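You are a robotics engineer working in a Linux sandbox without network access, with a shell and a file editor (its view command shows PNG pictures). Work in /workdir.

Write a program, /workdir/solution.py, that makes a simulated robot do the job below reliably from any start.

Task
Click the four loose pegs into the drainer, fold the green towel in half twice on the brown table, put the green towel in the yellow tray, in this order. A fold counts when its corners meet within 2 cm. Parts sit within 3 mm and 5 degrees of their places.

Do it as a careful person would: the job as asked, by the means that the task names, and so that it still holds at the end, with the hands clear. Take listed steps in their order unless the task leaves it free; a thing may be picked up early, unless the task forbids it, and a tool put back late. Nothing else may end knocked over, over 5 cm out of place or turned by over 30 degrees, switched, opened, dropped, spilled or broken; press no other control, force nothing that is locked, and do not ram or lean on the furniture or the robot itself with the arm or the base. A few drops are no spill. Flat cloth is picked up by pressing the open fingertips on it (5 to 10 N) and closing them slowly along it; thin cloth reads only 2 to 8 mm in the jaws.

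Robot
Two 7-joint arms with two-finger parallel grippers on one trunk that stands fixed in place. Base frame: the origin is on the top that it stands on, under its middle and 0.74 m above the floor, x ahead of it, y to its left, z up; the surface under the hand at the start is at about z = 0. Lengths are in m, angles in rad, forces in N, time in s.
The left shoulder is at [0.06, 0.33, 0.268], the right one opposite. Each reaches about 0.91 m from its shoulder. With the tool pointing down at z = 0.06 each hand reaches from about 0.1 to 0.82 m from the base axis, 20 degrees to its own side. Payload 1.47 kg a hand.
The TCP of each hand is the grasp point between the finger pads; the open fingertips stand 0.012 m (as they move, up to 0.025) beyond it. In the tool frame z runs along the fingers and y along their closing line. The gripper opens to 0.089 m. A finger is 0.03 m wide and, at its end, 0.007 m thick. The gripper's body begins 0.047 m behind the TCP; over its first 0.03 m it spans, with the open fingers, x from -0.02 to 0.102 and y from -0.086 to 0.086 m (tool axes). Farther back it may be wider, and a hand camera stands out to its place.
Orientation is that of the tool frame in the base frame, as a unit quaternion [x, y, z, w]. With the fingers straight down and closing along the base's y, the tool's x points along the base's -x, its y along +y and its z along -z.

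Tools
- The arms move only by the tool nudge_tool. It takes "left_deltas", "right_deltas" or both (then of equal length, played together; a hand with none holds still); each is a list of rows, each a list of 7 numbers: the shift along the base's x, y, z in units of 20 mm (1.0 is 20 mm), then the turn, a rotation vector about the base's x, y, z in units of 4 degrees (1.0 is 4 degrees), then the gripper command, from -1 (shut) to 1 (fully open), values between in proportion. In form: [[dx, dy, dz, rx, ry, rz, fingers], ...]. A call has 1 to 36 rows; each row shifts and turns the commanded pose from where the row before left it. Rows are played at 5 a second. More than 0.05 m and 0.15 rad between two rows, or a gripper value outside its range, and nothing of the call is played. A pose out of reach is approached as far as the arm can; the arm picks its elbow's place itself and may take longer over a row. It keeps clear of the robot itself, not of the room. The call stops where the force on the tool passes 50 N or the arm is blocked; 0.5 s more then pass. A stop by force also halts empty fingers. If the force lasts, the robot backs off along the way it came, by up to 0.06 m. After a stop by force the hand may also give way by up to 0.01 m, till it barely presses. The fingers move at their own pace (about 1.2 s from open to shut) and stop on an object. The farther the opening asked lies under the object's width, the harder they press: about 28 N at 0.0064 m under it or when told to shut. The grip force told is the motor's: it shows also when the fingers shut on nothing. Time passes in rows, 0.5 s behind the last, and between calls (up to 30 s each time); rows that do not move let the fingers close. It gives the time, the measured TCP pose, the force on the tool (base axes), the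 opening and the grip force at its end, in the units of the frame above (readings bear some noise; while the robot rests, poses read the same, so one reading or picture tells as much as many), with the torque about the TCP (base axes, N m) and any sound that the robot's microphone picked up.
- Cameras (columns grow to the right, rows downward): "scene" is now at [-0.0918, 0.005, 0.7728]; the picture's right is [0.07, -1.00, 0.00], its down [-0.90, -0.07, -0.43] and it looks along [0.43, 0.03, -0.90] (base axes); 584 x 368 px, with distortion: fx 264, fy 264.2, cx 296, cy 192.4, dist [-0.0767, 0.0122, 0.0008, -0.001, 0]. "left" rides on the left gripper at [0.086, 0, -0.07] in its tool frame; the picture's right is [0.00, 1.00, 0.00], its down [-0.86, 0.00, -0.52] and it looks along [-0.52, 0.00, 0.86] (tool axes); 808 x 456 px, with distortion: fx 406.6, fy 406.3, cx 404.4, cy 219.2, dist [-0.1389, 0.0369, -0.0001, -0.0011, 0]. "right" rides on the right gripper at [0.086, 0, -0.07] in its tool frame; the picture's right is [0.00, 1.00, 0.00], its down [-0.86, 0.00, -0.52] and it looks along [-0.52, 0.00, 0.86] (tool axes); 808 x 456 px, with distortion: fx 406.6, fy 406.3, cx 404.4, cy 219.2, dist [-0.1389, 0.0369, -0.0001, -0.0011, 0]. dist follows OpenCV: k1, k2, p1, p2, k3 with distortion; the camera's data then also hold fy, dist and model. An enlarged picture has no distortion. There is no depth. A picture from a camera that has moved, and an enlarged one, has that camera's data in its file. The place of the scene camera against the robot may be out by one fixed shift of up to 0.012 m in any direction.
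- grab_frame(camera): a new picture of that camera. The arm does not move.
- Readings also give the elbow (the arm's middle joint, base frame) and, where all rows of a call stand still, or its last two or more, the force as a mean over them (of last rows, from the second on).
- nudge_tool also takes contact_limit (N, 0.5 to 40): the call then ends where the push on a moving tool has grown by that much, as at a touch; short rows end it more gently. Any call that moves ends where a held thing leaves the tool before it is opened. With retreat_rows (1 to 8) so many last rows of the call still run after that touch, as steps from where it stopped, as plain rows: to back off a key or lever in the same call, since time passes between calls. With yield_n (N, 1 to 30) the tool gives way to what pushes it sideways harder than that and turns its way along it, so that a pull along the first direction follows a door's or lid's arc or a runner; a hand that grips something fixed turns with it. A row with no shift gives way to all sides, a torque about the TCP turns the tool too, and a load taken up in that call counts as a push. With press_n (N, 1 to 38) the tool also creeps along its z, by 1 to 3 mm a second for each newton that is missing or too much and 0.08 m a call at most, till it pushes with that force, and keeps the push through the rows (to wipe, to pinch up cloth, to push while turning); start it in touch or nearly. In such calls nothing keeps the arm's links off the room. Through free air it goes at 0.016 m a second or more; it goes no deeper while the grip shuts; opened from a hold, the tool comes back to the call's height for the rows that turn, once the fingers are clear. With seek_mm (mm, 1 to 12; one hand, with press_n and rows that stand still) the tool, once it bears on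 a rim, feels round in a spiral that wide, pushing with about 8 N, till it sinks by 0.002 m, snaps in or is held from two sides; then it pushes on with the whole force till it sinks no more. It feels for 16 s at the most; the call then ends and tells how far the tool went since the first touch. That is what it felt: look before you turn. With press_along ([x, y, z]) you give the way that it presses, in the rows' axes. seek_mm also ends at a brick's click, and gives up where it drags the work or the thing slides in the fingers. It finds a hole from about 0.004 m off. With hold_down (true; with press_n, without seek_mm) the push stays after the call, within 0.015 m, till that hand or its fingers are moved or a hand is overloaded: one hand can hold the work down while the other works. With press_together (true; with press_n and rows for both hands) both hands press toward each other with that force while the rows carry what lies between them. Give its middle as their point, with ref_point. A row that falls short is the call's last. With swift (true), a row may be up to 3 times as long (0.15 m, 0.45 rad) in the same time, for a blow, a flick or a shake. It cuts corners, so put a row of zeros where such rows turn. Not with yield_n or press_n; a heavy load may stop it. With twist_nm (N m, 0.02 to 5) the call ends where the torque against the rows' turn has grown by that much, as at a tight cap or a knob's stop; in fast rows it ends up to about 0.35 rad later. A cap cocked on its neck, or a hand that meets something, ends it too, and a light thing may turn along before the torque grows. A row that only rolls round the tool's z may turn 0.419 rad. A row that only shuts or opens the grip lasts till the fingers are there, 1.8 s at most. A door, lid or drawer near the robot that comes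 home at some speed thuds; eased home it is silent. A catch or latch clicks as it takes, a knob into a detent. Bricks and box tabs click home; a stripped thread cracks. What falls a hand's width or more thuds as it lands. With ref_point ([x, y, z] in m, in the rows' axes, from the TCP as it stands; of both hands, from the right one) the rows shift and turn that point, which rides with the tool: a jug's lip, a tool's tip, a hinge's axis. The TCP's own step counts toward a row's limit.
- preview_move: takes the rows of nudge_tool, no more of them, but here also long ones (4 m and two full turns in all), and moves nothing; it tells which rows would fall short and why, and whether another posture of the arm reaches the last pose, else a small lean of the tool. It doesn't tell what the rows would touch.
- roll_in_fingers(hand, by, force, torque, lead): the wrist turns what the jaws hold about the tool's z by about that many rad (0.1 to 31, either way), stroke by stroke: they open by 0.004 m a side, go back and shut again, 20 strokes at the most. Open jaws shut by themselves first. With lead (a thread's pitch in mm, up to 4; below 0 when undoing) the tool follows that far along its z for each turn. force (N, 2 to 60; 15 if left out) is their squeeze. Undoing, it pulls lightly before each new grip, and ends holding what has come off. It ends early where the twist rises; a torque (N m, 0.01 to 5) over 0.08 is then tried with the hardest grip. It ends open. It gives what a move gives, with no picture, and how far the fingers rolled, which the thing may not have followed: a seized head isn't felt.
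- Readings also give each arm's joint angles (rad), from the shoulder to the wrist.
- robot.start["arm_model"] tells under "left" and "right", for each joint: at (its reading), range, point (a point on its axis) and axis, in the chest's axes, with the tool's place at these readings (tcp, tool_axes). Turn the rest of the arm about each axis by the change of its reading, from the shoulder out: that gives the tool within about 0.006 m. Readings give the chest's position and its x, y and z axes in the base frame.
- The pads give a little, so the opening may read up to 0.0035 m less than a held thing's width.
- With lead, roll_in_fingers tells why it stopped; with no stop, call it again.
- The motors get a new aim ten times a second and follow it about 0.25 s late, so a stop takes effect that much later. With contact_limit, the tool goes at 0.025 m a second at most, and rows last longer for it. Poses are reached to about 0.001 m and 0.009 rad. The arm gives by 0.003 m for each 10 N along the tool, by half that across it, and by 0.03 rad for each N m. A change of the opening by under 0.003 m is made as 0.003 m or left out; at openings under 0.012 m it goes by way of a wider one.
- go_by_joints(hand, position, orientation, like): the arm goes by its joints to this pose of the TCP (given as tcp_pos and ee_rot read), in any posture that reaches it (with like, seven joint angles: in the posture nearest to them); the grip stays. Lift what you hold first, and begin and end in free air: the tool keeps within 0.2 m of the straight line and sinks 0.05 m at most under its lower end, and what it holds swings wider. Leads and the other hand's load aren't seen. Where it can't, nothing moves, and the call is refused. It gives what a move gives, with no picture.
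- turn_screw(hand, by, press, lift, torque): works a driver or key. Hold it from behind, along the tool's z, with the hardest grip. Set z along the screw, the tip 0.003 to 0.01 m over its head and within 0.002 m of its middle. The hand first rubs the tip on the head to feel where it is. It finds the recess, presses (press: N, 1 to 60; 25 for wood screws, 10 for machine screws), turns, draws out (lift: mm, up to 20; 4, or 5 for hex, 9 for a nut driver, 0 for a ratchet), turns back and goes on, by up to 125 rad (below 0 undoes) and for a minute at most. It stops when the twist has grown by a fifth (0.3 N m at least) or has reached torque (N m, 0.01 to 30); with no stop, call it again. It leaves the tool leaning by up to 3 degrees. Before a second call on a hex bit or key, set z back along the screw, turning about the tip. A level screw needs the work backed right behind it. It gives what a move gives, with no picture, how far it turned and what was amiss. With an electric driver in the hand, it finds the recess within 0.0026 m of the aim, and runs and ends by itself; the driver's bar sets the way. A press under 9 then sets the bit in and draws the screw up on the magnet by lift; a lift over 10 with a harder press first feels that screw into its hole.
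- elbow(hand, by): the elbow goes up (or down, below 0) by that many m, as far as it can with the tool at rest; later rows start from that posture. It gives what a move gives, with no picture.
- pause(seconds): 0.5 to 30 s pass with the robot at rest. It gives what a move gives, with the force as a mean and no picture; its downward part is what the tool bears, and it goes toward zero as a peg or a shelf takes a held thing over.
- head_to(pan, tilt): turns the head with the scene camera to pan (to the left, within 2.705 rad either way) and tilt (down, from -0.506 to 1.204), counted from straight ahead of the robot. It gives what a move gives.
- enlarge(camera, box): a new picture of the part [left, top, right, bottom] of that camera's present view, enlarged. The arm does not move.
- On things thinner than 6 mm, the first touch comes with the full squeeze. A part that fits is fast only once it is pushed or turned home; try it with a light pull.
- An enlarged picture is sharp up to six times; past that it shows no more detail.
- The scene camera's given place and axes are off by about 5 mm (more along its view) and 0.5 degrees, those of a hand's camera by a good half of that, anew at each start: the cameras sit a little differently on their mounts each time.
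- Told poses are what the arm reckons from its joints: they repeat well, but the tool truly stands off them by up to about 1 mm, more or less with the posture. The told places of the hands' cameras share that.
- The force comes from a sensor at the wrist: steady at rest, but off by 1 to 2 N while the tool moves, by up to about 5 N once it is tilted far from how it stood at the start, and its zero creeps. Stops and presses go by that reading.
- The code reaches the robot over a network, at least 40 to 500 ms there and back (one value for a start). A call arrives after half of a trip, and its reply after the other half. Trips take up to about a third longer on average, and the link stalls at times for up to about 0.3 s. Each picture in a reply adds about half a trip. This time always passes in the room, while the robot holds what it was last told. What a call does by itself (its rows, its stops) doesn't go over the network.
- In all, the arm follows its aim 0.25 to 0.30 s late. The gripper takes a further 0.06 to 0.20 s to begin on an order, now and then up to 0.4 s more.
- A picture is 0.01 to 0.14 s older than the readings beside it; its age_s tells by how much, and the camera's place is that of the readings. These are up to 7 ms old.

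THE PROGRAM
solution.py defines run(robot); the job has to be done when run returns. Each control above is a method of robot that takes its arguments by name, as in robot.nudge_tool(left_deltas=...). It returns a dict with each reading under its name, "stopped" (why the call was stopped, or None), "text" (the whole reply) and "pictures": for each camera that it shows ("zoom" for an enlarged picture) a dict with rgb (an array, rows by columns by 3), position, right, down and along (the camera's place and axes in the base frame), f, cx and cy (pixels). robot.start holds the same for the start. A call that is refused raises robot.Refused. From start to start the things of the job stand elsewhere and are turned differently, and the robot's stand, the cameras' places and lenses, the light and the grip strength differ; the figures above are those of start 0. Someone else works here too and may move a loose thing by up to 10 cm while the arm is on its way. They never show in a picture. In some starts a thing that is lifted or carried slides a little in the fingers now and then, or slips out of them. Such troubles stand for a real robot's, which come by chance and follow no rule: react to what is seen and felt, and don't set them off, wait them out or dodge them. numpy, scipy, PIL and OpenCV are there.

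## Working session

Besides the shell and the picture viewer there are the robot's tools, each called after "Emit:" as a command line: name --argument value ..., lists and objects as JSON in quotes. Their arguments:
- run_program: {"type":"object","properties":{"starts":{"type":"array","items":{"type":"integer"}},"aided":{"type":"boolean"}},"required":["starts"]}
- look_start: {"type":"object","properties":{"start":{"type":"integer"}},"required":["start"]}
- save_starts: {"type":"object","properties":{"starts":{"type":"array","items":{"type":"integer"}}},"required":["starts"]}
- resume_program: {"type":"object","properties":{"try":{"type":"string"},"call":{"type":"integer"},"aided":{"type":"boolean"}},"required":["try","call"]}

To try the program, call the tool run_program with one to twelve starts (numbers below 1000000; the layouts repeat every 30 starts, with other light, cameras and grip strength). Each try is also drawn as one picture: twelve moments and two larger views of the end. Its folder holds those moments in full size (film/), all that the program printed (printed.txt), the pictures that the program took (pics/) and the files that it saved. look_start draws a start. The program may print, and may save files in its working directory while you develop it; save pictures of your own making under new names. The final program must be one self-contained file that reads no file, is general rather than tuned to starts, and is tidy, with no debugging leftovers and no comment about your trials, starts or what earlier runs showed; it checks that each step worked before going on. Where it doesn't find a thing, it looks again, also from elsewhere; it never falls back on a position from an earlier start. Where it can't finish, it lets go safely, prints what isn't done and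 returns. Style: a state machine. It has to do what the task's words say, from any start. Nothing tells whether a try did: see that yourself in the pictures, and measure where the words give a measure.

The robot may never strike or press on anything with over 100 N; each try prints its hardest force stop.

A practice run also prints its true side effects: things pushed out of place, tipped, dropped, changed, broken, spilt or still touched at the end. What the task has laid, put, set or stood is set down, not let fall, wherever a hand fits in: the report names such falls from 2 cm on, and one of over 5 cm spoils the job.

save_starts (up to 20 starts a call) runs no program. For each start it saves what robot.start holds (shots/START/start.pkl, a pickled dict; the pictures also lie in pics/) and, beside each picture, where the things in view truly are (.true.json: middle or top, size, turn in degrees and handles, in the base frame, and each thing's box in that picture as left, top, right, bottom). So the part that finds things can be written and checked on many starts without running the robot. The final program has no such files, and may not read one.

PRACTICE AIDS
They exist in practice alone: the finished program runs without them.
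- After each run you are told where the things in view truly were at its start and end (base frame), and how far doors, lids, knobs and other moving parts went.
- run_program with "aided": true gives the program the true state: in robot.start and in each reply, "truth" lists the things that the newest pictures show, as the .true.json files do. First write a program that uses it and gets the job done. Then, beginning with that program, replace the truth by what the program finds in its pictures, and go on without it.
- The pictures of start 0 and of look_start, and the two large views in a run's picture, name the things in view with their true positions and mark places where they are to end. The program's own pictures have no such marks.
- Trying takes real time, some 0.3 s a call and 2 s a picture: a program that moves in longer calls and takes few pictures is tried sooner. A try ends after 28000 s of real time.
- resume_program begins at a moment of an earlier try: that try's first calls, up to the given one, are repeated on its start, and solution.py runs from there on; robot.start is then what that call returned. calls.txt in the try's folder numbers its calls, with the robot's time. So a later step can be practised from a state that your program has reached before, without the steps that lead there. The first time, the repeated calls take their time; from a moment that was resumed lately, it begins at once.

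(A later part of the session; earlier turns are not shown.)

```bash
cd /workdir; cat src/30_things.py src/40_towel.py src/50_job.py src/55_pegs.py
```

```text
# ---------------------------------------------------------------- finding the rigid things
TABLE_SIZE = np.array([0.69, 1.29])
TRAY_SIZE, TRAY_RIM, TRAY_FLOOR = np.array([0.26, 0.20]), 0.022, 0.004
PLATE_SIZE, PLATE_TOP, RACK_SIZE = np.array([0.17, 0.115]), 0.012, np.array([0.135, 0.08])
SOCKETS = np.array([(x, y) for x in (-0.056, 0.0, 0.056) for y in (-0.0288, 0.0288)])
SOCKET_RIM, SOCKET_RADIUS = 0.0315, 0.0095
BLOCK_SIZE, BLOCK_TOP = np.array([0.09, 0.09]), 0.02
SLOTS = np.array(list(itertools.product((-0.025, 0.025), repeat=2)))
PEG_LENGTH, PEG_STUB, COLLAR_RADIUS = 0.095, 0.014, 0.009
ROOM = ((-0.15, -0.95), (0.72, 0.95))


class Box(namedtuple("Box", "centre yaw size")):
    """A rectangle on the table."""

    def place(self, local):
        return self.centre + np.asarray(local) @ np.array([direction(self.yaw), across(direction(self.yaw))])

    def local(self, xy):
        return (np.asarray(xy)[..., :2] - self.centre) @ np.array([direction(self.yaw), across(direction(self.yaw))]).T

    def outside(self, xy):
        """How far points lie outside it; below zero inside."""
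        over = np.abs(self.local(xy)) - self.size / 2
        return np.linalg.norm(np.maximum(over, 0), axis=-1) + np.minimum(over.max(-1), 0)


def placed(poses, points, tangents):
    """An outline given in a thing's own axes, at each of many poses (x, y, yaw)."""
    turns = Rotation.from_rotvec(poses[:, 2:] * UP).as_matrix().transpose(0, 2, 1)
    return points @ turns + at(poses[:, None, :2], 0.0), tangents @ turns


def box_outline(size, z, count):
    shares = np.linspace(-0.42, 0.42, count)
    ways = [(side * np.eye(2)[k], np.eye(2)[1 - k]) for k in (0, 1) for side in (-0.5, 0.5)]
    return (np.array([at((out + share * way) * size, z) for out, way in ways for share in shares]),
            np.array([at(way, 0.0) for _, way in ways for _ in shares]))


def ring_outline(radius, z, count=12):
    spokes = direction(np.arange(count) * 2 * np.pi / count)
    return at(radius * spokes, z), at(across(spokes), 0.0)


def joined(outlines):
    return tuple(np.concatenate(part, -2) for part in zip(*outlines))


def outline_score(views, outline):
    return lambda poses: np.mean([view.edge_match(*placed(poses, *outline)).mean(-1) for view in views], 0)


def blueness(view):
    red, green, blue = view.colours
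    return np.clip(((blue - (red + green) / 2) / (blue + red + 25) - 0.15) / 0.2, 0, 1)


def yellowness(view):
    red, green, blue = view.colours
    hue = (green - blue) / (np.abs(red - blue) + 5)
    return np.clip((hue - 0.6) / 0.1, 0, 1) * (hue < 1.15) * np.clip((green - blue - 45) / 30, 0, 1)


def evidence(views, measure, grid, z):
    return np.max([view.sample(measure(view), grid.level(z)) for view in views], 0)


def best_match(values, grid, pattern, yaws):
    """The pose (x, y, yaw) at which a pattern, a function of a thing's own x and y, best matches a map."""
    reach = Grid((-0.2, -0.2), (0.2, 0.2), grid.step)
    found = []
    for yaw in yaws:
        kernel = pattern(Box(reach.xy.mean((0, 1)), yaw, None).local(reach.xy)).astype(np.float32)
        scores = cv2.filter2D(values, -1, kernel / kernel[kernel > 0].sum(), borderType=cv2.BORDER_CONSTANT)
        _, score, _, cell = cv2.minMaxLoc(scores)
        found.append((score, *grid.place(cell), yaw))
    return np.array(max(found)[1:]), max(found)[0]


def woodness(view):
    red, green, blue = view.colours
    return ((red > 1.15 * green) & (green > 1.05 * blue) & (red > 60)).astype(np.float32)


def find_table(views):
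    """The table's outline: edges with wood on their inner side."""
    outline, within = box_outline(TABLE_SIZE, 0.0, 40), box_outline(TABLE_SIZE - 0.03, 0.0, 40)
    centre = np.zeros(3)
    for axis, low, high in ((1, -0.45, 0.45), (0, 0.0, 0.38), (1, -0.45, 0.45)):
        trials = np.tile(centre, (int((high - low) / 0.0015), 1))
        trials[:, axis] = np.linspace(low, high, len(trials))
        centre = trials[np.argmax(sum((view.edge_match(*placed(trials, *outline))
                                       * view.sample(woodness(view), placed(trials, *within)[0])).mean(-1)
                                      for view in views))]
    return Box(centre[:2], 0.0, TABLE_SIZE)


def find_tray(views, table):
    grid = Grid(*ROOM, 0.005)
    yellow = evidence(views, yellowness, grid, 0.012) * (table.outside(grid.xy) < 0.02)

    def pattern(xy):
        outside = Box(np.zeros(2), 0.0, TRAY_SIZE).outside(xy)
        return (outside < 0) - 1.0 * ((outside > 0.005) & (outside < 0.03))

    pose, score = best_match(yellow, grid, pattern, np.radians(np.arange(0, 180, 4)))
    if score < 0.4:
        return None
    pose, _ = climb(outline_score(views, box_outline(TRAY_SIZE, TRAY_RIM, 12)), pose, (0.002, 0.002, 0.02), 2, 3)
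    return Box(pose[:2], pose[2], TRAY_SIZE)


def socket_outline(middle=(0.0, 0.0)):
    points, tangents = joined([ring_outline(SOCKET_RADIUS, SOCKET_RIM), ring_outline(0.0052, SOCKET_RIM - 0.0015, 8),
                               ring_outline(SOCKET_RADIUS, PLATE_TOP, 8)])
    return points + at(middle, 0.0), tangents


def find_drainer(views, table):
    grid = Grid(*ROOM, 0.0025)
    blue = evidence(views, blueness, grid, 0.022) * (table.outside(grid.xy) < 0)

    def pattern(xy):
        nearest = np.linalg.norm(xy[..., None, :] - SOCKETS, axis=-1).min(-1)
        return (nearest < 0.008) - 0.3 * ((nearest > 0.022) & (nearest < 0.03))

    pose, score = best_match(blue, grid, pattern, np.radians(np.arange(0, 180, 5)))
    if score < 0.3:
        return None
    return max((fit_drainer(views, Box(pose[:2] + step * direction(pose[2]), pose[2], PLATE_SIZE))
                for step in np.unique(SOCKETS[:, 0])), key=lambda found: found[1])[0]


def fit_drainer(views, near):
    """The drainer where it lies within a few mm of near, and how well it shows."""
    outline = joined([box_outline(PLATE_SIZE, PLATE_TOP, 16)] + [socket_outline(middle) for middle in SOCKETS])
    pose, score = climb(outline_score(views, outline), (*near.centre, near.yaw), (0.0015, 0.0015, 0.02), 3, 3)
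    return Box(pose[:2], pose[2], PLATE_SIZE), score


def fit_socket(view, near):
    """The middle of an empty socket that lies within a few mm of near, and how well it shows."""
    score = outline_score([view], socket_outline())
    return climb(lambda xy: score(at(xy, 0.0)), near, (0.0006, 0.0006), 3, 8)


def peg_match(view, feet, axes=UP):
    """How well the view shows pegs with their collars' undersides at feet and their shafts along axes."""
    feet, axes = (part[..., None, :] for part in np.broadcast_arrays(feet, axes))
    side = unit(np.cross(axes, view.position - feet))
    front = np.cross(side, axes)

    def arc(height, radius, half, count):
        angles = np.radians(np.linspace(-half, half, count))[:, None]
        return (feet + height * axes + radius * (np.cos(angles) * front + np.sin(angles) * side),
                np.cos(angles) * side - np.sin(angles) * front)

    heights = np.linspace(0.018, 0.088, 7)[:, None]
    shaft = [(feet + heights * axes + sign * (0.0066 - 0.009 * heights) * side, axes + 0 * heights) for sign in (-1, 1)]
    parts = shaft + [arc(PEG_LENGTH - 0.001, -0.0056, 105, 8), arc(0.004, COLLAR_RADIUS, 100, 6),
                     arc(0.0, COLLAR_RADIUS, 60, 4)]
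    return view.edge_match(*joined(parts)).mean(-1)


def fit_peg(views, near, z, reach=0.004):
    """The place of an upright peg with its collar at height z, within reach of near, and how well it shows."""
    return climb(lambda xy: np.mean([peg_match(view, at(xy, z)) for view in views], 0), near,
                 (0.0008, 0.0008), 3, int(reach / 0.0008))


def find_block(view, table, drainer):
    """The peg block, the pegs in it (the clearest first) and how well it shows; bright peg tops lead to it."""
    grid = Grid(*ROOM, 0.0015)
    top = view.sample(np.log(view.colours[2] + 20), grid.level(BLOCK_TOP + PEG_LENGTH), np.nan)
    spots = np.nan_to_num(cv2.GaussianBlur(top, (0, 0), 2) - cv2.GaussianBlur(top, (0, 0), 4.5))
    spots *= (table.outside(grid.xy) < 0) & (drainer.outside(grid.xy) > 0.01)
    leads = sorted((fit_peg([view], xy, BLOCK_TOP, 0.003) for xy in grid.place(peaks(spots, 5, 60))),
                   key=lambda lead: -lead[1])[:8]
    if not leads:
        return None, [], 0.0
    rim = outline_score([view], box_outline(BLOCK_SIZE, BLOCK_TOP, 10))
    hole, hole_run = ring_outline(0.0058, 0.0)

    def slots(poses):
        places = placed(poses, at(SLOTS, BLOCK_TOP), at(SLOTS, 0.0))[0]
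        return peg_match(view, places), view.edge_match(places[..., None, :] + hole, hole_run).mean(-1)

    def score(poses):
        return 0.4 * rim(poses) + 0.6 * np.maximum(*slots(poses)).mean(-1)

    yaws = np.radians(np.arange(0, 360, 2.0))
    trials = np.concatenate([at(xy - np.linalg.norm(SLOTS[0]) * direction(yaws + np.pi / 4), yaws) for xy, _ in leads])
    pose, quality = climb(score, trials[score(trials).argmax()], (0.001, 0.001, 0.02), 3)
    block = Box(pose[:2], pose[2], BLOCK_SIZE)
    filled, empty = (part[0] for part in slots(pose[None]))
    return block, [block.place(SLOTS[k]) for k in np.argsort(-filled) if filled[k] > max(empty[k], 0.15)], quality


def socket_freeness(views, middle):
    """From 0 to 1: how much of a socket's blue rim, which a peg's collar would cover, the best view shows."""
    rim = ring_outline(0.0055, SOCKET_RIM)[0] + at(middle, 0.0)
    return max(view.sample(blueness(view), rim).mean() for view in views)
# ---------------------------------------------------------------- seeing the towel
Corner = namedtuple("Corner", "tip inward flaw")


def disc(radius):
    cells = int(round(radius))
    return cv2.getStructuringElement(cv2.MORPH_ELLIPSE, (2 * cells + 1, 2 * cells + 1))


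class Cloth:
    """The towel's outline on the table as one view shows it: its green, and the pale stripes next to that."""

    def __init__(self, view, low, high, step=0.0015, z=0.002):
        self.grid = grid = Grid(low, high, step)
        pixels = view.project(grid.level(z))
        self.seen = view.shows(pixels, 1)
        red, green, blue = (sample(plane, pixels) for plane in view.colours)
        tint = (green - red) / (green + red + 10)
        core = (tint > 0.06) & (green > 1.08 * blue) & (green > 22)
        core = cv2.morphologyEx(core.astype(np.uint8), cv2.MORPH_OPEN, disc(0.002 / step))
        beyond = cv2.distanceTransform(1 - core, cv2.DIST_L2, 3) * step
        wood = tint[(beyond < 0.06) & (tint < -0.06) & (blue > 0.35 * green)]
        pale = (tint > (0.52 * np.median(wood) if wood.size else -0.06)) & (blue > 0.52 * green) & (green > 45)
        mask = (core | (pale & (beyond < 0.016))).astype(np.uint8)
        mask = cv2.morphologyEx(cv2.morphologyEx(mask, cv2.MORPH_CLOSE, disc(0.002 / step)), cv2.MORPH_OPEN, disc(1))
        outline = max(cv2.findContours(mask, cv2.RETR_EXTERNAL, cv2.CHAIN_APPROX_NONE)[0], key=cv2.contourArea,
                      default=np.zeros((1, 1, 2), np.int32))
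        self.mask = cv2.drawContours(np.zeros_like(mask), [outline], 0, 1, cv2.FILLED)
        self.cells = outline[:, 0]
        self.outline = grid.place(self.cells)
        self.true_edge = ndimage.binary_erosion(self.seen, iterations=3)[self.cells[:, 1], self.cells[:, 0]]
        self.area = self.mask.sum() * step ** 2

    def covers(self, xy):
        return sample(self.mask, self.grid.cell(xy)) > 0

    def middle(self, near, radius):
        """The middle of the cloth within radius of a place; None if there is little of it."""
        within = np.linalg.norm(self.grid.xy - near, axis=-1) < radius
        covered = self.grid.xy[within & (self.mask > 0)]
        return covered.mean(0) if len(covered) > 0.15 * within.sum() else None

    def angles(self, radius):
        """At each point of the outline: the angle that the cloth fills within radius, and which way it lies."""
        kernel = disc(radius / self.grid.step).astype(np.float32)
        offsets = np.arange(len(kernel), dtype=np.float32) - len(kernel) // 2
        columns, rows = self.cells.T

        def summed(weights, image):
            return cv2.filter2D(image.astype(np.float32), -1, weights, borderType=cv2.BORDER_CONSTANT)[rows, columns]

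        return (2 * np.pi * summed(kernel / kernel.sum(), self.mask | ~self.seen),
                np.arctan2(summed(kernel * offsets[:, None], self.mask), summed(kernel * offsets, self.mask)))

    def branch(self, index, way, reach):
        """The line (a point, its way from the tip, its roughness) that the outline follows from one of its points."""
        points = self.outline[(index + way * np.arange(1 + len(self.outline) // 2)) % len(self.outline)]
        away = np.maximum.accumulate(np.linalg.norm(points - points[0], axis=1))
        part = points[(away > 0.01) & (away < reach)]
        if len(part) < 3:
            return points[0], np.zeros(2), 1.0
        _, spreads, (along, _) = np.linalg.svd(part - part.mean(0), full_matrices=False)
        return part.mean(0), along * np.sign(along @ (part[-1] - points[0])), spreads[1] / np.sqrt(len(part))

    def corner_at(self, index, inward, reach=0.05):
        """A corner's flaw is near 0 where two straight edges meet square in a sharp tip, and over 2 where not."""
        tip = self.outline[index]
        (a, way_a, rough_a), (b, way_b, rough_b) = (self.branch(index, way, reach) for way in (1, -1))
        skew = abs(way_a @ way_b)
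        if skew > 0.6 or max(rough_a, rough_b) > 0.004:
            return Corner(tip, inward, 8.0)
        meeting = a + way_a * np.linalg.solve(np.transpose([way_a, -way_b]), b - a)[0]
        blunt = np.linalg.norm(self.outline - meeting, axis=1).min()
        flaw = skew / 0.14 + (rough_a + rough_b) / 0.002 + blunt / 0.005
        if flaw < 2.5:
            tip, inward = self.outline[np.linalg.norm(self.outline - meeting, axis=1).argmin()], heading(way_a + way_b)
        return Corner(tip, float(inward), float(min(flaw, 8.0)))

    def corners(self, radius=0.03, widest=np.radians(150)):
        """The outline's corners, the sharpest first."""
        angles, inward = self.angles(radius)
        found = []
        for k in np.argsort(angles):
            near = np.linalg.norm(self.outline - self.outline[k], axis=1) < 0.6 * radius
            if angles[k] > widest:
                break
            if angles[k] <= angles[near].min() and not near[found].any():
                found.append(k)
        return [self.corner_at(k, inward[k]) for k in found]

    def sides(self, frame, low, high):
        """The outline's two sides along a frame's x, in the band between two values of its y; None if not seen."""
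        x, y = frame.local(self.outline[self.true_edge]).T
        parts = [x[(y > low) & (y < high) & (sign * x > 0.04)] for sign in (-1, 1)]
        return np.array([np.median(part) for part in parts]) if min(map(len, parts)) > 8 else None

    def box(self):
        """The smallest rectangle round the outline, its longer side first."""
        centre, size, angle = cv2.minAreaRect(self.outline.astype(np.float32))
        return Box(np.array(centre), np.radians(angle + 90 * (size[1] > size[0])), np.sort(size)[::-1])
# ---------------------------------------------------------------- the job: looking round
def lookout(hand, x=0.42, y=0.28):
    return Pose(np.array([x, y * SIDE[hand], 0.38]), 0.0, np.radians([12, 0]))


class Worker:
    """What all states share: the arms, what has been found, and looking round."""

    def __init__(self, robot):
        self.arms = Arms(robot)
        self.table = self.tray = self.drainer = self.block = self.head_view = None
        self.calibrated = set()

    def begin(self):
        for hand in sorted(HANDS, key=lambda hand: -abs(self.arms.place(hand)[1])):
            self.arms.take_posture(hand, lookout(hand))
        self.arms.call("head_to", pan=0.0, tilt=1.12)
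        return self.survey

    def calibrated_look(self, hand):
        """A picture with the fingers open, which also tells how the camera sits if that isn't known yet."""
        arms = self.arms
        picture = arms.picture(hand)
        mount = None if hand in self.calibrated else find_mount(View(picture))
        if mount is not None:
            arms.mount[hand] = mount
            self.calibrated.add(hand)
        return hand_view(picture, arms.place(hand), arms.mount[hand])

    def look_round(self, x=0.42, y=0.28):
        """Pictures of the whole table from both hands, with open and with shut fingers, and from the head."""
        arms = self.arms
        for hand in HANDS:
            if distance(arms.place(hand), lookout(hand, x, y).p) > 0.01 or arms.opening(hand) < 0.085:
                arms.swing_to(hand, lookout(hand, x, y), opening=MAX_OPENING)
        arms.grip({hand: MAX_OPENING for hand in HANDS})
        views = [self.calibrated_look(hand) for hand in HANDS]
        arms.grip({hand: 0.012 for hand in HANDS})
        return views + [arms.look(camera) for camera in (*HANDS, "scene")]

    def note_drainer(self, drainer):
        """Keeps the drainer's pose, its sockets numbered as before."""
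        if self.drainer is not None and abs(wrap(drainer.yaw - self.drainer.yaw)) > np.pi / 2:
            drainer = drainer._replace(yaw=drainer.yaw + np.pi)
        self.drainer = drainer

    def survey_things(self):
        """Finds the table and what stands on it, looking again from elsewhere if something is missed."""
        for spot in ((0.42, 0.28), (0.36, 0.17), (0.40, 0.38)):
            views = self.look_round(*spot)
            self.table = self.table or find_table(views)
            tray, drainer = find_tray(views, self.table), find_drainer(views[:-1], self.table)
            if tray and drainer:
                self.tray, self.head_view = tray, views[-1]
                self.note_drainer(drainer)
                return views
        raise Setback("the tray or the drainer was not found")
# ---------------------------------------------------------------- the job: the pegs
PEG_GRIP = 0.092            # TCP above the collar's underside: the top is held, the hand clears other pegs
CARRY_Z, PEG_OPENING = 0.26, 0.03
PEG_LEANS, PEG_TURNS = np.radians([-15, -7, 0]), np.radians([0, 25, -25, 50, -50, 75, -75, 100, -100])


class PegWorker(Worker):
    """The states that take the pegs from the block and click them into the drainer."""

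    def __init__(self, robot):
        super().__init__(robot)
        self.free_sockets = None
        self.hand, self.lean, self.turn = None, PEG_LEANS[0], 0.0

    def over(self, xy, z, outward=0.0):
        """The peg hand above a place; with no turn its camera is on the far side from the arm's base."""
        az = radial(self.hand, xy) + self.turn
        return Pose(at(xy + outward * direction(az), z), az, self.lean * direction(az))

    def choose_attitude(self, way, leans=None, turns=PEG_TURNS):
        """Sets the first lean and turn with which the hand can go the way."""
        for self.turn, self.lean in itertools.product(turns, [self.lean] if leans is None else leans):
            poses = way()
            if self.arms.reachable({self.hand: swing(self.hand, self.arms.pose(self.hand), poses[0]) + poses[1:]}):
                return poses
        raise Setback("the hand cannot get there")

    def view_from_above(self, xy, z, outward, leans=None, **options):
        self.arms.swing_to(self.hand, *self.choose_attitude(lambda: [self.over(xy, z, outward)], leans), **options)

    def survey(self):
        views = self.survey_things()
        block, pegs, quality = max((find_block(view, self.table, self.drainer) for view in views),
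                                   key=lambda found: found[2])
        if quality < 0.25 or not pegs:
            raise Setback("no peg was found")
        self.block = block
        self.hand = min(HANDS, key=lambda hand: max(distance(BASE[hand], box.centre) for box in (block, self.drainer)))
        return self.fetch_peg if self.free_sockets is not None else self.count_sockets

    def count_sockets(self):
        views = []
        for outward in (0.10, 0.05):
            self.view_from_above(self.drainer.centre, CARRY_Z, outward, PEG_LEANS, opening=MAX_OPENING)
            views.append(self.calibrated_look(self.hand))
        self.follow_drainer(views)
        freeness = [socket_freeness(views, middle) for middle in self.drainer.place(SOCKETS)]
        note("freeness", np.round(freeness, 2))
        self.free_sockets = [k for k, value in enumerate(freeness) if value > 0.5]
        return self.fetch_peg

    def follow_drainer(self, views):
        """Finds the drainer afresh in close pictures; it may have been moved."""
        drainer, score = fit_drainer(views, self.drainer)
        note("drainer", score, drainer.centre - self.drainer.centre)
        if score < 0.2:
            drainer = find_drainer(views, self.table) or find_drainer([self.arms.look("scene")], self.table)
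        if drainer is None:
            raise Setback("the drainer was not found")
        self.note_drainer(drainer)

    def fetch_peg(self):
        arms, hand = self.arms, self.hand
        if not self.free_sockets:
            return self.pegs_done
        self.view_from_above(self.block.centre, 0.21, 0.04, PEG_LEANS, opening=MAX_OPENING)
        block, pegs, quality = find_block(arms.look(hand), self.table, self.drainer)
        note("block", quality, len(pegs))
        if quality < 0.25 or not pegs:
            raise Setback("the block is no longer where it was")
        self.block, peg = block, pegs[0]
        nearest = min(distance(socket, BASE[hand]) for socket in self.drainer.place(SOCKETS[self.free_sockets]))
        arms.asked[hand] = PEG_OPENING
        self.choose_attitude(lambda: [self.over(peg, z) for z in (0.165, BLOCK_TOP + PEG_GRIP - 0.012, CARRY_Z)],
                             PEG_LEANS[:1] if nearest < 0.19 else PEG_LEANS)
        arms.go(hand, self.over(peg, 0.165), step=0.02)
        peg, score = fit_peg([arms.look(hand)], peg, BLOCK_TOP)
        note("peg", peg, score, np.degrees(self.lean))
        if score < 0.25:
            return self.again(self.fetch_peg, "the peg is no longer where it was")
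        if arms.go(hand, self.over(peg, 0.15), self.over(peg, BLOCK_TOP + PEG_GRIP), contact_limit=6):
            raise Setback("the fingers met something above the peg")
        arms.grip({hand: 0.0})
        if not self.holds_peg():
            raise Setback("the fingers missed the peg")
        arms.go(hand, self.over(peg, 0.14), step=0.012)
        arms.go(hand, self.over(peg, CARRY_Z), step=0.03)
        return self.seat_peg

    def holds_peg(self):
        return 0.008 < self.arms.opening(self.hand) < 0.016

    def seat_peg(self):
        arms, hand = self.arms, self.hand
        self.view_from_above(self.drainer.centre, CARRY_Z, 0.07, step=0.035)
        self.follow_drainer([arms.look(hand)])
        socket = self.drainer.place(SOCKETS[self.free_sockets[0]])
        others = np.delete(self.drainer.place(SOCKETS), self.free_sockets, 0) - socket
        sights = direction(radial(hand, socket) + PEG_TURNS)
        hidden = np.any((sights @ others.T > 0) & (sights @ others.T < 0.085) & (np.abs(across(sights) @ others.T) < 0.02), 1)
        way = self.choose_attitude(lambda: [self.over(socket, z) for z in (CARRY_Z, 0.165, 0.112)],
                                   turns=PEG_TURNS[~hidden])
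        arms.go(hand, *way[:2], step=0.03)
        if not self.holds_peg():
            raise Setback("the peg slipped out")
        view = arms.look(hand)
        socket, score = fit_socket(view, socket)
        tcp = arms.place(hand)
        (hang,), _ = climb(lambda hangs: peg_match(view, tcp - hangs * UP), (PEG_GRIP + 0.01,), (0.001,), 3, 15)
        seated = SOCKET_RIM + hang
        note("socket", socket, score, "held", hang, np.degrees(self.turn))
        if score < 0.25:
            arms.go(hand, self.over(tcp[:2], CARRY_Z))
            return self.again(self.seat_peg, "the socket is no longer where it was")
        arms.go(hand, self.over(socket, 0.16), self.over(socket, seated), contact_limit=4)
        arms.heard = ""
        arms.press(hand, 8, 5)
        note("first", arms.place(hand) - at(socket, seated), arms.heard)
        if arms.place(hand)[2] > seated + 0.01:
            arms.press(hand, 10, 4, seek_mm=6)
            socket = arms.place(hand)[:2]
            note("seek", arms.place(hand) - at(socket, seated), arms.heard, arms.reading["text"][:200])
        shifted = np.zeros(2)
        for force in (17, 24, 30):
            if "snap" in arms.heard:
                break
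            drift = socket - arms.place(hand)[:2]
            arms.press(hand, force, 7, drift)
            shifted += drift
            note("press", force, arms.place(hand) - at(socket, seated), arms.heard)
        clicked = "snap" in arms.heard
        arms.press(hand, 1.5, 5, -shifted)
        note("relief", arms.place(hand) - at(socket, seated), arms.force(hand))
        if not clicked:
            raise Setback("the peg did not click")
        self.free_sockets.pop(0)
        arms.grip({hand: PEG_OPENING})
        arms.go(hand, arms.shifted(hand, 0.09 * UP), step=0.03)
        return self.fetch_peg
```

```bash
cd /workdir; cat src/58_room.py src/60_spread.py
```

```text
# ---------------------------------------------------------------- the job: room for the towel
CLEAR_Z = 0.19              # at this height the fingers clear the drainer's pegs
PATCH = np.array([0.28, 0.45])      # the free table that the towel needs
RIM_GRIP_Z, RIM_OPENING = 0.036, 0.026


def spread_over(box):
    return box.place(box.size * np.array(list(itertools.product(np.linspace(-0.5, 0.5, 13), repeat=2))))


class RoomMaker(Worker):
    """Chooses a free patch of table for the towel; slides the tray out of it and, later, back."""

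    def __init__(self, robot):
        super().__init__(robot)
        self.far = self.mid = self.tray_home = None

    def spot(self, ahead, left, z):
        """A place counted from the middle of the patch's far edge."""
        return np.array([self.far + ahead, self.mid + left, z])

    def park(self, *hands):
        """Takes empty hands up and out of the head's view of the patch."""
        arms = self.arms
        rests = {hand: easy(hand, (0.36, SIDE[hand] * max(SIDE[hand] * self.mid + 0.38, 0.22), 0.26), 0.0) for hand in hands}
        ways = {hand: self.route(hand, rest) for hand, rest in rests.items() if distance(arms.place(hand), rest.p) > 0.01}
        if ways:
            arms.travel(ways)
        for hand in hands:
            if abs(arms.reading[hand + "_joint angles"][2]) > 0.5:
                note("posture", hand, arms.reading[hand + "_joint angles"])
                arms.take_posture(hand, rests[hand])

    def route(self, hand, goal):
        """A way over everything that stands on the table, to a pose or, if that is low, to above it."""
        start, end = (pose if pose.p[2] > CLEAR_Z else easy(hand, at(pose.p, CLEAR_Z), pose.az)
                      for pose in (self.arms.pose(hand), goal))
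        return [start] + swing(hand, start, end, 4)

    def tray_hand(self):
        return "left" if self.tray.centre[1] > self.drainer.centre[1] else "right"

    def tray_place(self, patch):
        """The nearest place for the tray that is outside the patch and handy for its arm; or None."""
        base, outline = BASE[self.tray_hand()], spread_over(self.tray)
        shifts = sorted(itertools.product(np.arange(0, 0.16, 0.015), SIDE[self.tray_hand()] * np.arange(0, 0.36, 0.015)),
                        key=lambda shift: np.hypot(*shift))
        for shift in np.array(shifts):
            moved = self.tray._replace(centre=self.tray.centre + shift)
            if (patch.outside(outline + shift).min() > 0 and distance(moved.centre, base) > 0.268
                    and self.table.outside(outline + shift).max() < 0.03
                    and (not shift.any() or moved.outside(base) > 0.085)):
                return moved
        return None

    def make_room(self):
        self.far = min(self.table.centre[0] + TABLE_SIZE[0] / 2 - 0.045, 0.44)
        fixed = np.concatenate([spread_over(box) for box in (self.drainer, self.block)])
        plans = []
        for mid in np.arange(-0.33, 0.335, 0.01):
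            patch = Box(np.array([self.far - 0.11, mid]), 0.0, PATCH)
            between = (mid - self.drainer.centre[1]) * SIDE[self.tray_hand()] > 0
            place = between and patch.outside(fixed).min() > 0 and self.tray_place(patch)
            if place:
                slide = distance(place.centre, self.tray.centre)
                elbow_room = min(patch.outside(spread_over(self.drainer)).min(), 0.015)
                plans.append((abs(mid) + 0.3 * slide + 0.08 * (slide > 0) - 3 * elbow_room, mid, place))
        if not plans:
            raise Setback("there is no room for the towel")
        _, self.mid, place = min(plans, key=lambda plan: plan[0])
        note("plan", self.far, self.mid, "tray", self.tray.centre, "->", place.centre)
        if distance(place.centre, self.tray.centre) > 0:
            self.slide_tray(place.centre)
        return self.take_corner

    def look_at_tray(self):
        """Finds the tray afresh with the hand's camera; gives the view."""
        hand = self.tray_hand()
        for outward in (0.08, 0.14):
            place = self.tray.centre + outward * direction(radial(hand, self.tray.centre))
            place[1] = np.clip(place[1], *(self.table.centre[1] + np.array([-0.55, 0.55])))
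            self.arms.go(hand, *self.route(hand, easy(hand, at(place, 0.33))), opening=MAX_OPENING)
            view = self.arms.look(hand)
            tray = find_tray([view], self.table)
            if tray:
                self.tray = tray
                return view
        raise Setback("the tray is no longer where it was")

    def slide_tray(self, goal):
        """Takes the tray by its rim, where the towel is not in the way, and slides it to the goal."""
        arms, hand = self.arms, self.tray_hand()
        view = self.look_at_tray()
        self.tray_home = self.tray_home or self.tray
        shift = goal - self.tray.centre
        way = [np.zeros(2), shift * ((1, 0) if shift[0] > 0 else (0, 1)), shift]
        towel = Cloth(view, self.tray.centre - 0.24, self.tray.centre + 0.24, 0.002, z=0.012)
        grips = []
        for axis, sign, share, turn in itertools.product((0, 1), (-1, 1), (-0.25, 0.0, 0.25), (-1, 1)):
            xy = self.tray.place((TRAY_SIZE - 0.004) * np.roll((sign / 2, share), axis))
            az = self.tray.yaw + (axis + turn) * np.pi / 2
            reaches = [distance(xy + step, BASE[hand]) for step in way]
            twist = max(abs(wrap(az - radial(hand, xy + step))) for step in way)
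            ends = [Box(xy + step, az, None).place([(0.105, 0.0), (0.0, 0.07), (0.0, -0.07)]) for step in way]
            if 0.225 < min(reaches) and max(reaches) < 0.66 and twist < 2.1 and self.has_room(np.concatenate(ends)):
                free = np.linalg.norm(towel.outline - xy, axis=1).min() * (-1 if towel.covers(xy) else 1)
                grips.append((min(free, 0.04) - 0.01 * abs(share) - 0.002 * twist, xy, az))
        if not grips:
            raise Setback("the tray's rim cannot be reached")
        _, xy, az = max(grips, key=lambda grip: grip[0])
        arms.go(hand, easy(hand, at(xy, 0.15), az), Pose(at(xy, 0.06), az), opening=RIM_OPENING)
        if arms.go(hand, Pose(at(xy, RIM_GRIP_Z), az), contact_limit=5):
            raise Setback("the fingers met something at the tray's rim")
        arms.grip({hand: 0.0})
        note("rim", xy, az, arms.opening(hand), arms.force(hand))
        if not 0.0005 < arms.opening(hand) < 0.008:
            raise Setback("the fingers missed the tray's rim")
        arms.go(hand, *(Pose(at(xy + step, RIM_GRIP_Z + 0.001), az) for step in way[1:]), step=0.012)
        note("slid", arms.force(hand))
        arms.grip({hand: RIM_OPENING})
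        arms.go(hand, arms.shifted(hand, 0.1 * UP), step=0.03)
        self.tray = self.tray._replace(centre=goal)
        self.look_at_tray()
        note("tray now", self.tray.centre - goal, self.tray.yaw)
        if distance(self.tray.centre, goal) > 0.02:
            raise Setback("the tray did not follow")

    def has_room(self, points):
        """Whether parts of a low hand may be there: clear of the drainer's pegs and of walls behind the table."""
        return (self.drainer._replace(size=RACK_SIZE).outside(points).min() > 0 and points[:, 0].max() < 0.59
                and np.abs(points[:, 1] - self.table.centre[1]).max() < TABLE_SIZE[1] / 2)
# ---------------------------------------------------------------- the job: spreading the towel
TOWEL = np.array([0.37, 0.26])
TIPS = 0.025                # the shut fingertips stand this far below the TCP
HOVER_Z, HANG_Z = 0.12, 0.475
Grip = namedtuple("Grip", "depth opening lean anchored", defaults=(1.0,))     # depth: from the cloth's edge to the inner finger
GENTLE = 0.007              # the opening that holds a bunch of layers without knotting them
CORNER_TURN = np.radians(45)
MAST = Box(np.zeros(2), 0.0, np.array([0.15, 0.08]))
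ROUGH = [Grip(0.045, 0.05, 2.0, 0.0), Grip(0.04, 0.052, 4.0)]
DEEP = Grip(0.05, 0.06, 6.0)


class Spreader(RoomMaker):
    """The states that get the crumpled towel flat, by moving one hand after the other to its free corners."""

    def __init__(self, robot):
        super().__init__(robot)
        self.holder = None      # the hand that has held the towel for longer
        self.splay = 0.0        # how far the two hands that hold it turn their cameras toward each other

    @property
    def lead(self):
        """The hand whose arm stands nearer to the patch."""
        return "left" if self.mid > 0 else "right"

    def abreast(self, ahead, span, z):
        """Both hands side by side, turned toward each other as far as there is room between them."""
        turn = min(self.splay, np.interp(span, (0.16, 0.28), (0, 1.9)))
        ahead = min(ahead, 0.605 - 0.102 * max(np.cos(turn), 0.6) - self.far)
        poses = {hand: easy(hand, self.spot(ahead, SIDE[hand] * span / 2, z), -SIDE[hand] * turn) for hand in HANDS}
        return {hand: pose._replace(p=pose.p - at(TIPS * pose.lean, 0.0)) for hand, pose in poses.items()}

    def together(self, *stages, **options):
        self.arms.raise_elbows()
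        return self.arms.travel({hand: [stage[hand] for stage in stages] for hand in HANDS}, **options)

    def span(self):
        return distance(*(self.arms.place(hand) for hand in HANDS))

    def overview(self, whole_table=False):
        """The towel as the head sees it."""
        low, high = (((0.0, -0.6), (0.68, 0.7)) if whole_table else
                     (self.spot(-0.31, -0.27, 0.0)[:2], self.spot(0.10, 0.27, 0.0)[:2]))
        bounds = at(list(itertools.product(*zip(low, high))), 0.0)
        return Cloth(self.arms.enlarge("scene", self.head_view, bounds, 4), low, high)

    def close_look(self, hand, near, reach=0.09):
        return Cloth(self.arms.look(hand), near - reach, near + reach, 0.001)

    # pinching
    def hand_fits(self, hand, xy, az, opening):
        """Whether the hand can stand on the table there."""
        frame, other = Box(xy, az, None), self.arms.pose(OTHER[hand])
        body = frame.place([(0.105, 0.025), (0.105, -0.025), (0.0, 0.07), (0.0, -0.07), (-0.04, 0.0)])
        tips = frame.place(list(itertools.product((-0.016, 0.016), np.linspace(-1, 1, 15) * (opening / 2 + 0.008))))
        return (0.215 < distance(xy, BASE[hand]) < 0.70 and abs(wrap(az - radial(hand, xy))) < np.radians(135)
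                and self.has_room(body) and MAST.outside(body).min() > 0.02
                and min(np.linalg.norm(body - point[:2], axis=1).min() for point in (other.p, BASE[OTHER[hand]])) > 0.11
                and self.table.outside(tips).max() < 0.015 and np.abs(self.tray.outside(tips) + 0.002).min() > 0.004
                and min(box.outside(tips).min() for box in (self.block, self.drainer)) > 0.002)

    def pinch_pose(self, hand, corner, grip=DEEP):
        """The hand closing along a corner's middle line, its camera on a side where there is room; or None.

        It leans so that the outer finger sweeps the table while the inner one rests on the cloth."""
        xy = corner.tip + (grip.depth - grip.opening / 2) * direction(corner.inward)
        handy = radial(hand, xy) - 0.5 * SIDE[hand]
        for az in sorted(corner.inward + np.array([-1, 1]) * np.pi / 2, key=lambda az: abs(wrap(az - handy))):
            if self.hand_fits(hand, xy, az, grip.opening):
                return Pose(at(xy, TIPS), az, np.radians(grip.lean) * direction(corner.inward))
        return None

    def holds(self, hand):
        return self.arms.asked[hand] < 0.02 and self.arms.opening(hand) > 0.0012

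    def firm_up(self, hand):
        """Shuts a gentle grip in which only a thin part of the towel lies."""
        if self.arms.asked[hand] == GENTLE and self.arms.opening(hand) < GENTLE + 0.001:
            self.arms.grip({hand: 0.0})

    def let_go(self, *hands):
        self.arms.grip({hand: 0.05 for hand in hands})

    def set_down(self, towards):
        """Opens hands that rest on the towel, keeping still the finger on the side where the towel lies."""
        self.arms.ease_fingers(towards, np.linspace(0.005, 0.054, 8))

    def hover(self, hand, pose, opening):
        way = self.route(hand, pose) if distance(self.arms.place(hand)[:2], pose.p[:2]) > 0.05 else []
        self.arms.go(hand, *way, pose._replace(p=at(pose.p, HOVER_Z)), opening=opening)

    def touch_down(self, hand, pose, opening):
        self.arms.go(hand, *(pose._replace(p=at(pose.p, z)) for z in (0.08, 0.05)), step=0.03, opening=opening)
        self.arms.go(hand, pose._replace(p=at(pose.p, 0.012)), contact_limit=4, slack=0.02)

    def nip(self, hand, pose, grip, gently=False):
        """Presses the open fingertips on the cloth and closes them slowly; tells whether they hold it."""
        arms = self.arms
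        self.touch_down(hand, pose, grip.opening)
        felt = [arms.place(hand)[2]]
        arms.ease_fingers({hand: grip.anchored * unit(pose.lean)}, [*np.arange(grip.opening, 0.0125, -0.005), GENTLE],
                          press_n=8, press_along=[0, 0, -1])
        felt += [arms.opening(hand), arms.squeeze(hand)]
        for rise in (0.005, 0.03, 0.04):
            if arms.asked[hand] == GENTLE:
                with contextlib.suppress(Slipped):
                    arms.go(hand, arms.shifted(hand, rise * UP), step=0.02, slack=0.02)
                felt += [arms.opening(hand)]
                self.firm_up(hand) if gently else arms.grip({hand: 0.0})
        note("pinched", hand, tuple(grip), felt, arms.place(hand), "w", arms.opening(hand))
        return self.holds(hand)

    def pinch(self, hand, corner, grips=None):
        """Pinches a corner of the towel after a close look at it, deeper after a miss; gives the grip, or None."""
        gently = grips is None
        for grip in grips or (ROUGH[np.random.randint(2)], DEEP, DEEP):
            pose = self.pinch_pose(hand, corner, grip)
            if pose is None or not self.arms.reachable({hand: [*self.route(hand, pose), pose]}):
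                note("unreachable", hand, pose and tuple(pose), self.arms.reading["text"][:300])
                break
            self.hover(hand, pose, grip.opening)
            near = [c for c in self.close_look(hand, corner.tip).corners()
                    if distance(c.tip, corner.tip) < 0.045 and abs(wrap(c.inward - corner.inward)) < 1.0]
            corner = min(near, key=lambda c: distance(c.tip, corner.tip) + 0.003 * c.flaw, default=None)
            note("corner", hand, corner and tuple(corner), true_near(corner))
            pose = corner and self.pinch_pose(hand, corner, grip)
            if pose is None:
                break
            if self.nip(hand, pose, grip, gently):
                return grip
            self.let_go(hand)
        return None

    def check_holds(self, *hands):
        for hand in hands:
            self.firm_up(hand)
            if not self.holds(hand):
                raise Slipped("the towel slipped out")

    # states
    def take_corner(self):
        """Takes the towel, as it lies, by what looks most like one of its corners."""
        self.park(*HANDS)
        cloth = self.overview(whole_table=True)
        note_truth(self.arms)
        choices = sorted(itertools.product(cloth.corners(), HANDS), key=lambda choice: 0.08 * choice[0].flaw
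                         - 4 * distance(choice[0].tip, cloth.outline.mean(0)) + 0.6 * (choice[1] != self.lead))
        for corner, hand in [choice for choice in choices if self.pinch_pose(choice[1], choice[0])][:4]:
            if self.pinch(hand, corner):
                self.holder = hand
                return self.lift_towel
            self.park(hand)
        raise Setback("no corner of the towel could be pinched")

    def in_lane(self, hand, along, z):
        """A pose over the lane that crosses the patch toward the leading hand's side."""
        place = self.spot(-0.06, along * SIDE[self.lead], z)
        place[1] = np.clip(place[1], BASE[hand][1] - 0.6, BASE[hand][1] + 0.6)
        return easy(hand, place)

    def lift_towel(self):
        arms, hand = self.arms, self.holder
        start, end = arms.pose(hand), self.in_lane(hand, -0.17, 0.42)
        arms.go(hand, easy(hand, at(start.p + (end.p - start.p) / 3, 0.38), start.az), step=0.025)
        self.check_holds(hand)
        arms.raise_elbows()
        return self.take_tail if hand == self.lead else self.lay_out

    def lay_out(self):
        """Lays the towel down at full length, where the leading hand can take it."""
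        arms, hand = self.arms, self.holder
        arms.swing_to(hand, self.in_lane(hand, -0.19, 0.44), step=0.03)
        arms.go(hand, *(self.in_lane(hand, *point) for point in ((-0.09, 0.31), (0.18, 0.11), (0.19, 0.06))), step=0.03)
        self.let_go(hand)
        return self.take_corner

    def take_tail(self):
        """The hanging towel ends in one of its corners: trails that on to the table and pinches it."""
        arms, holder, picker = self.arms, self.lead, OTHER[self.lead]
        arms.swing_to(holder, self.in_lane(holder, -0.19, HANG_Z), step=0.03)
        arms.go(holder, self.in_lane(holder, 0.08, 0.33), self.in_lane(holder, 0.23, 0.21), step=0.03)
        self.check_holds(holder)
        tails = [c for c in self.overview().corners() if self.pinch_pose(picker, c)]
        note_truth(arms)
        tail = min(tails, key=lambda c: SIDE[holder] * c.tip[1] + 0.006 * c.flaw, default=None)
        if not (tail and self.pinch(picker, tail)):
            raise Setback("the towel's tail could not be pinched")
        self.splay = CORNER_TURN
        return self.open_up

    def stretch(self):
        """Lifts the towel between both hands and draws it taut; gives their span."""
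        self.together(self.abreast(-0.06, np.clip(self.span(), 0.18, 0.27), 0.33))
        self.together(self.abreast(-0.06, 0.43, 0.33), contact_limit=2)
        note("stretch", self.span(), [self.arms.opening(h) for h in HANDS])
        self.check_holds(*HANDS)
        return self.span()

    def trail(self, span, hang, *then):
        """Lets the towel's lower part down on the patch, drawing it along so that nothing is tucked under."""
        self.together(self.abreast(-0.03, span, hang + 0.07), self.abreast(0.09, span, hang + 0.055), step=0.03)
        self.together(*(self.abreast(ahead, span, z) for ahead, z in
                        ((0.09, hang + 0.04), (-0.03, hang - 0.02), (-0.17, hang - 0.115), *then)), step=0.025)
        self.check_holds(*HANDS)

    def ends_straight(self, cloth):
        """Whether the towel's far side, between the hands, is one straight edge."""
        rows = np.abs(cloth.grid.xy[:, 0, 1] - self.mid) < 0.085
        far = np.where(cloth.mask[rows], cloth.grid.xy[rows, :, 0], 0.0).max(1)
        line = np.polyfit(cloth.grid.xy[rows, 0, 1], far, 1)
        bend = np.abs(far - np.polyval(line, cloth.grid.xy[rows, 0, 1])).max()
        note("straight", far.min() - self.far, line[0], bend)
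        return far.min() > self.far - 0.05 and abs(line[0]) < 0.3 and bend < 0.012

    def open_up(self):
        """Trails the taut towel on to the patch; unless it is open then, one hand moves to a free corner."""
        span = self.stretch() - 0.01
        self.trail(span, np.interp(span, (0.21, 0.30, 0.39), (0.35, 0.24, 0.225)), (-0.17, 0.11))
        cloth = self.overview()
        note_truth(self.arms)
        note("ears", [tuple(c) for c in cloth.corners() if c.tip[0] > self.far - 0.09])
        if self.ends_straight(cloth) and span > 0.275:
            self.splay = np.radians(105)
            self.together(self.abreast(-0.21, span, 0.07), self.abreast(-0.225, span, 0.042), step=0.02, slack=0.02)
            note("laid", [self.arms.place(h) for h in HANDS])
            self.set_down({hand: direction(SIDE[hand] * (np.pi / 2 - self.splay)) for hand in HANDS})
            return self.take_edge
        ears = [c for c in cloth.corners() if abs(wrap(c.inward - np.pi)) < 1.2 and c.tip[0] > self.far - 0.085]

        def doubt(ear, picker):
            due = self.holder if span < 0.365 else "left" if ear.tip[1] > self.mid else "right"
            return 0.012 * ear.flaw - ear.tip[0] + 0.1 * (picker != due)

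        choices = [(ear, picker) for ear in ears for picker in HANDS if self.pinch_pose(picker, ear)]
        if not choices:
            raise Setback("no corner of the towel lies free")
        ear, picker = min(choices, key=lambda choice: doubt(*choice))
        self.let_go(picker)
        self.holder = OTHER[picker]
        if not self.pinch(picker, ear):
            raise Setback("the towel's free corner could not be pinched")
        self.splay = np.pi / 2
        return self.open_up
```

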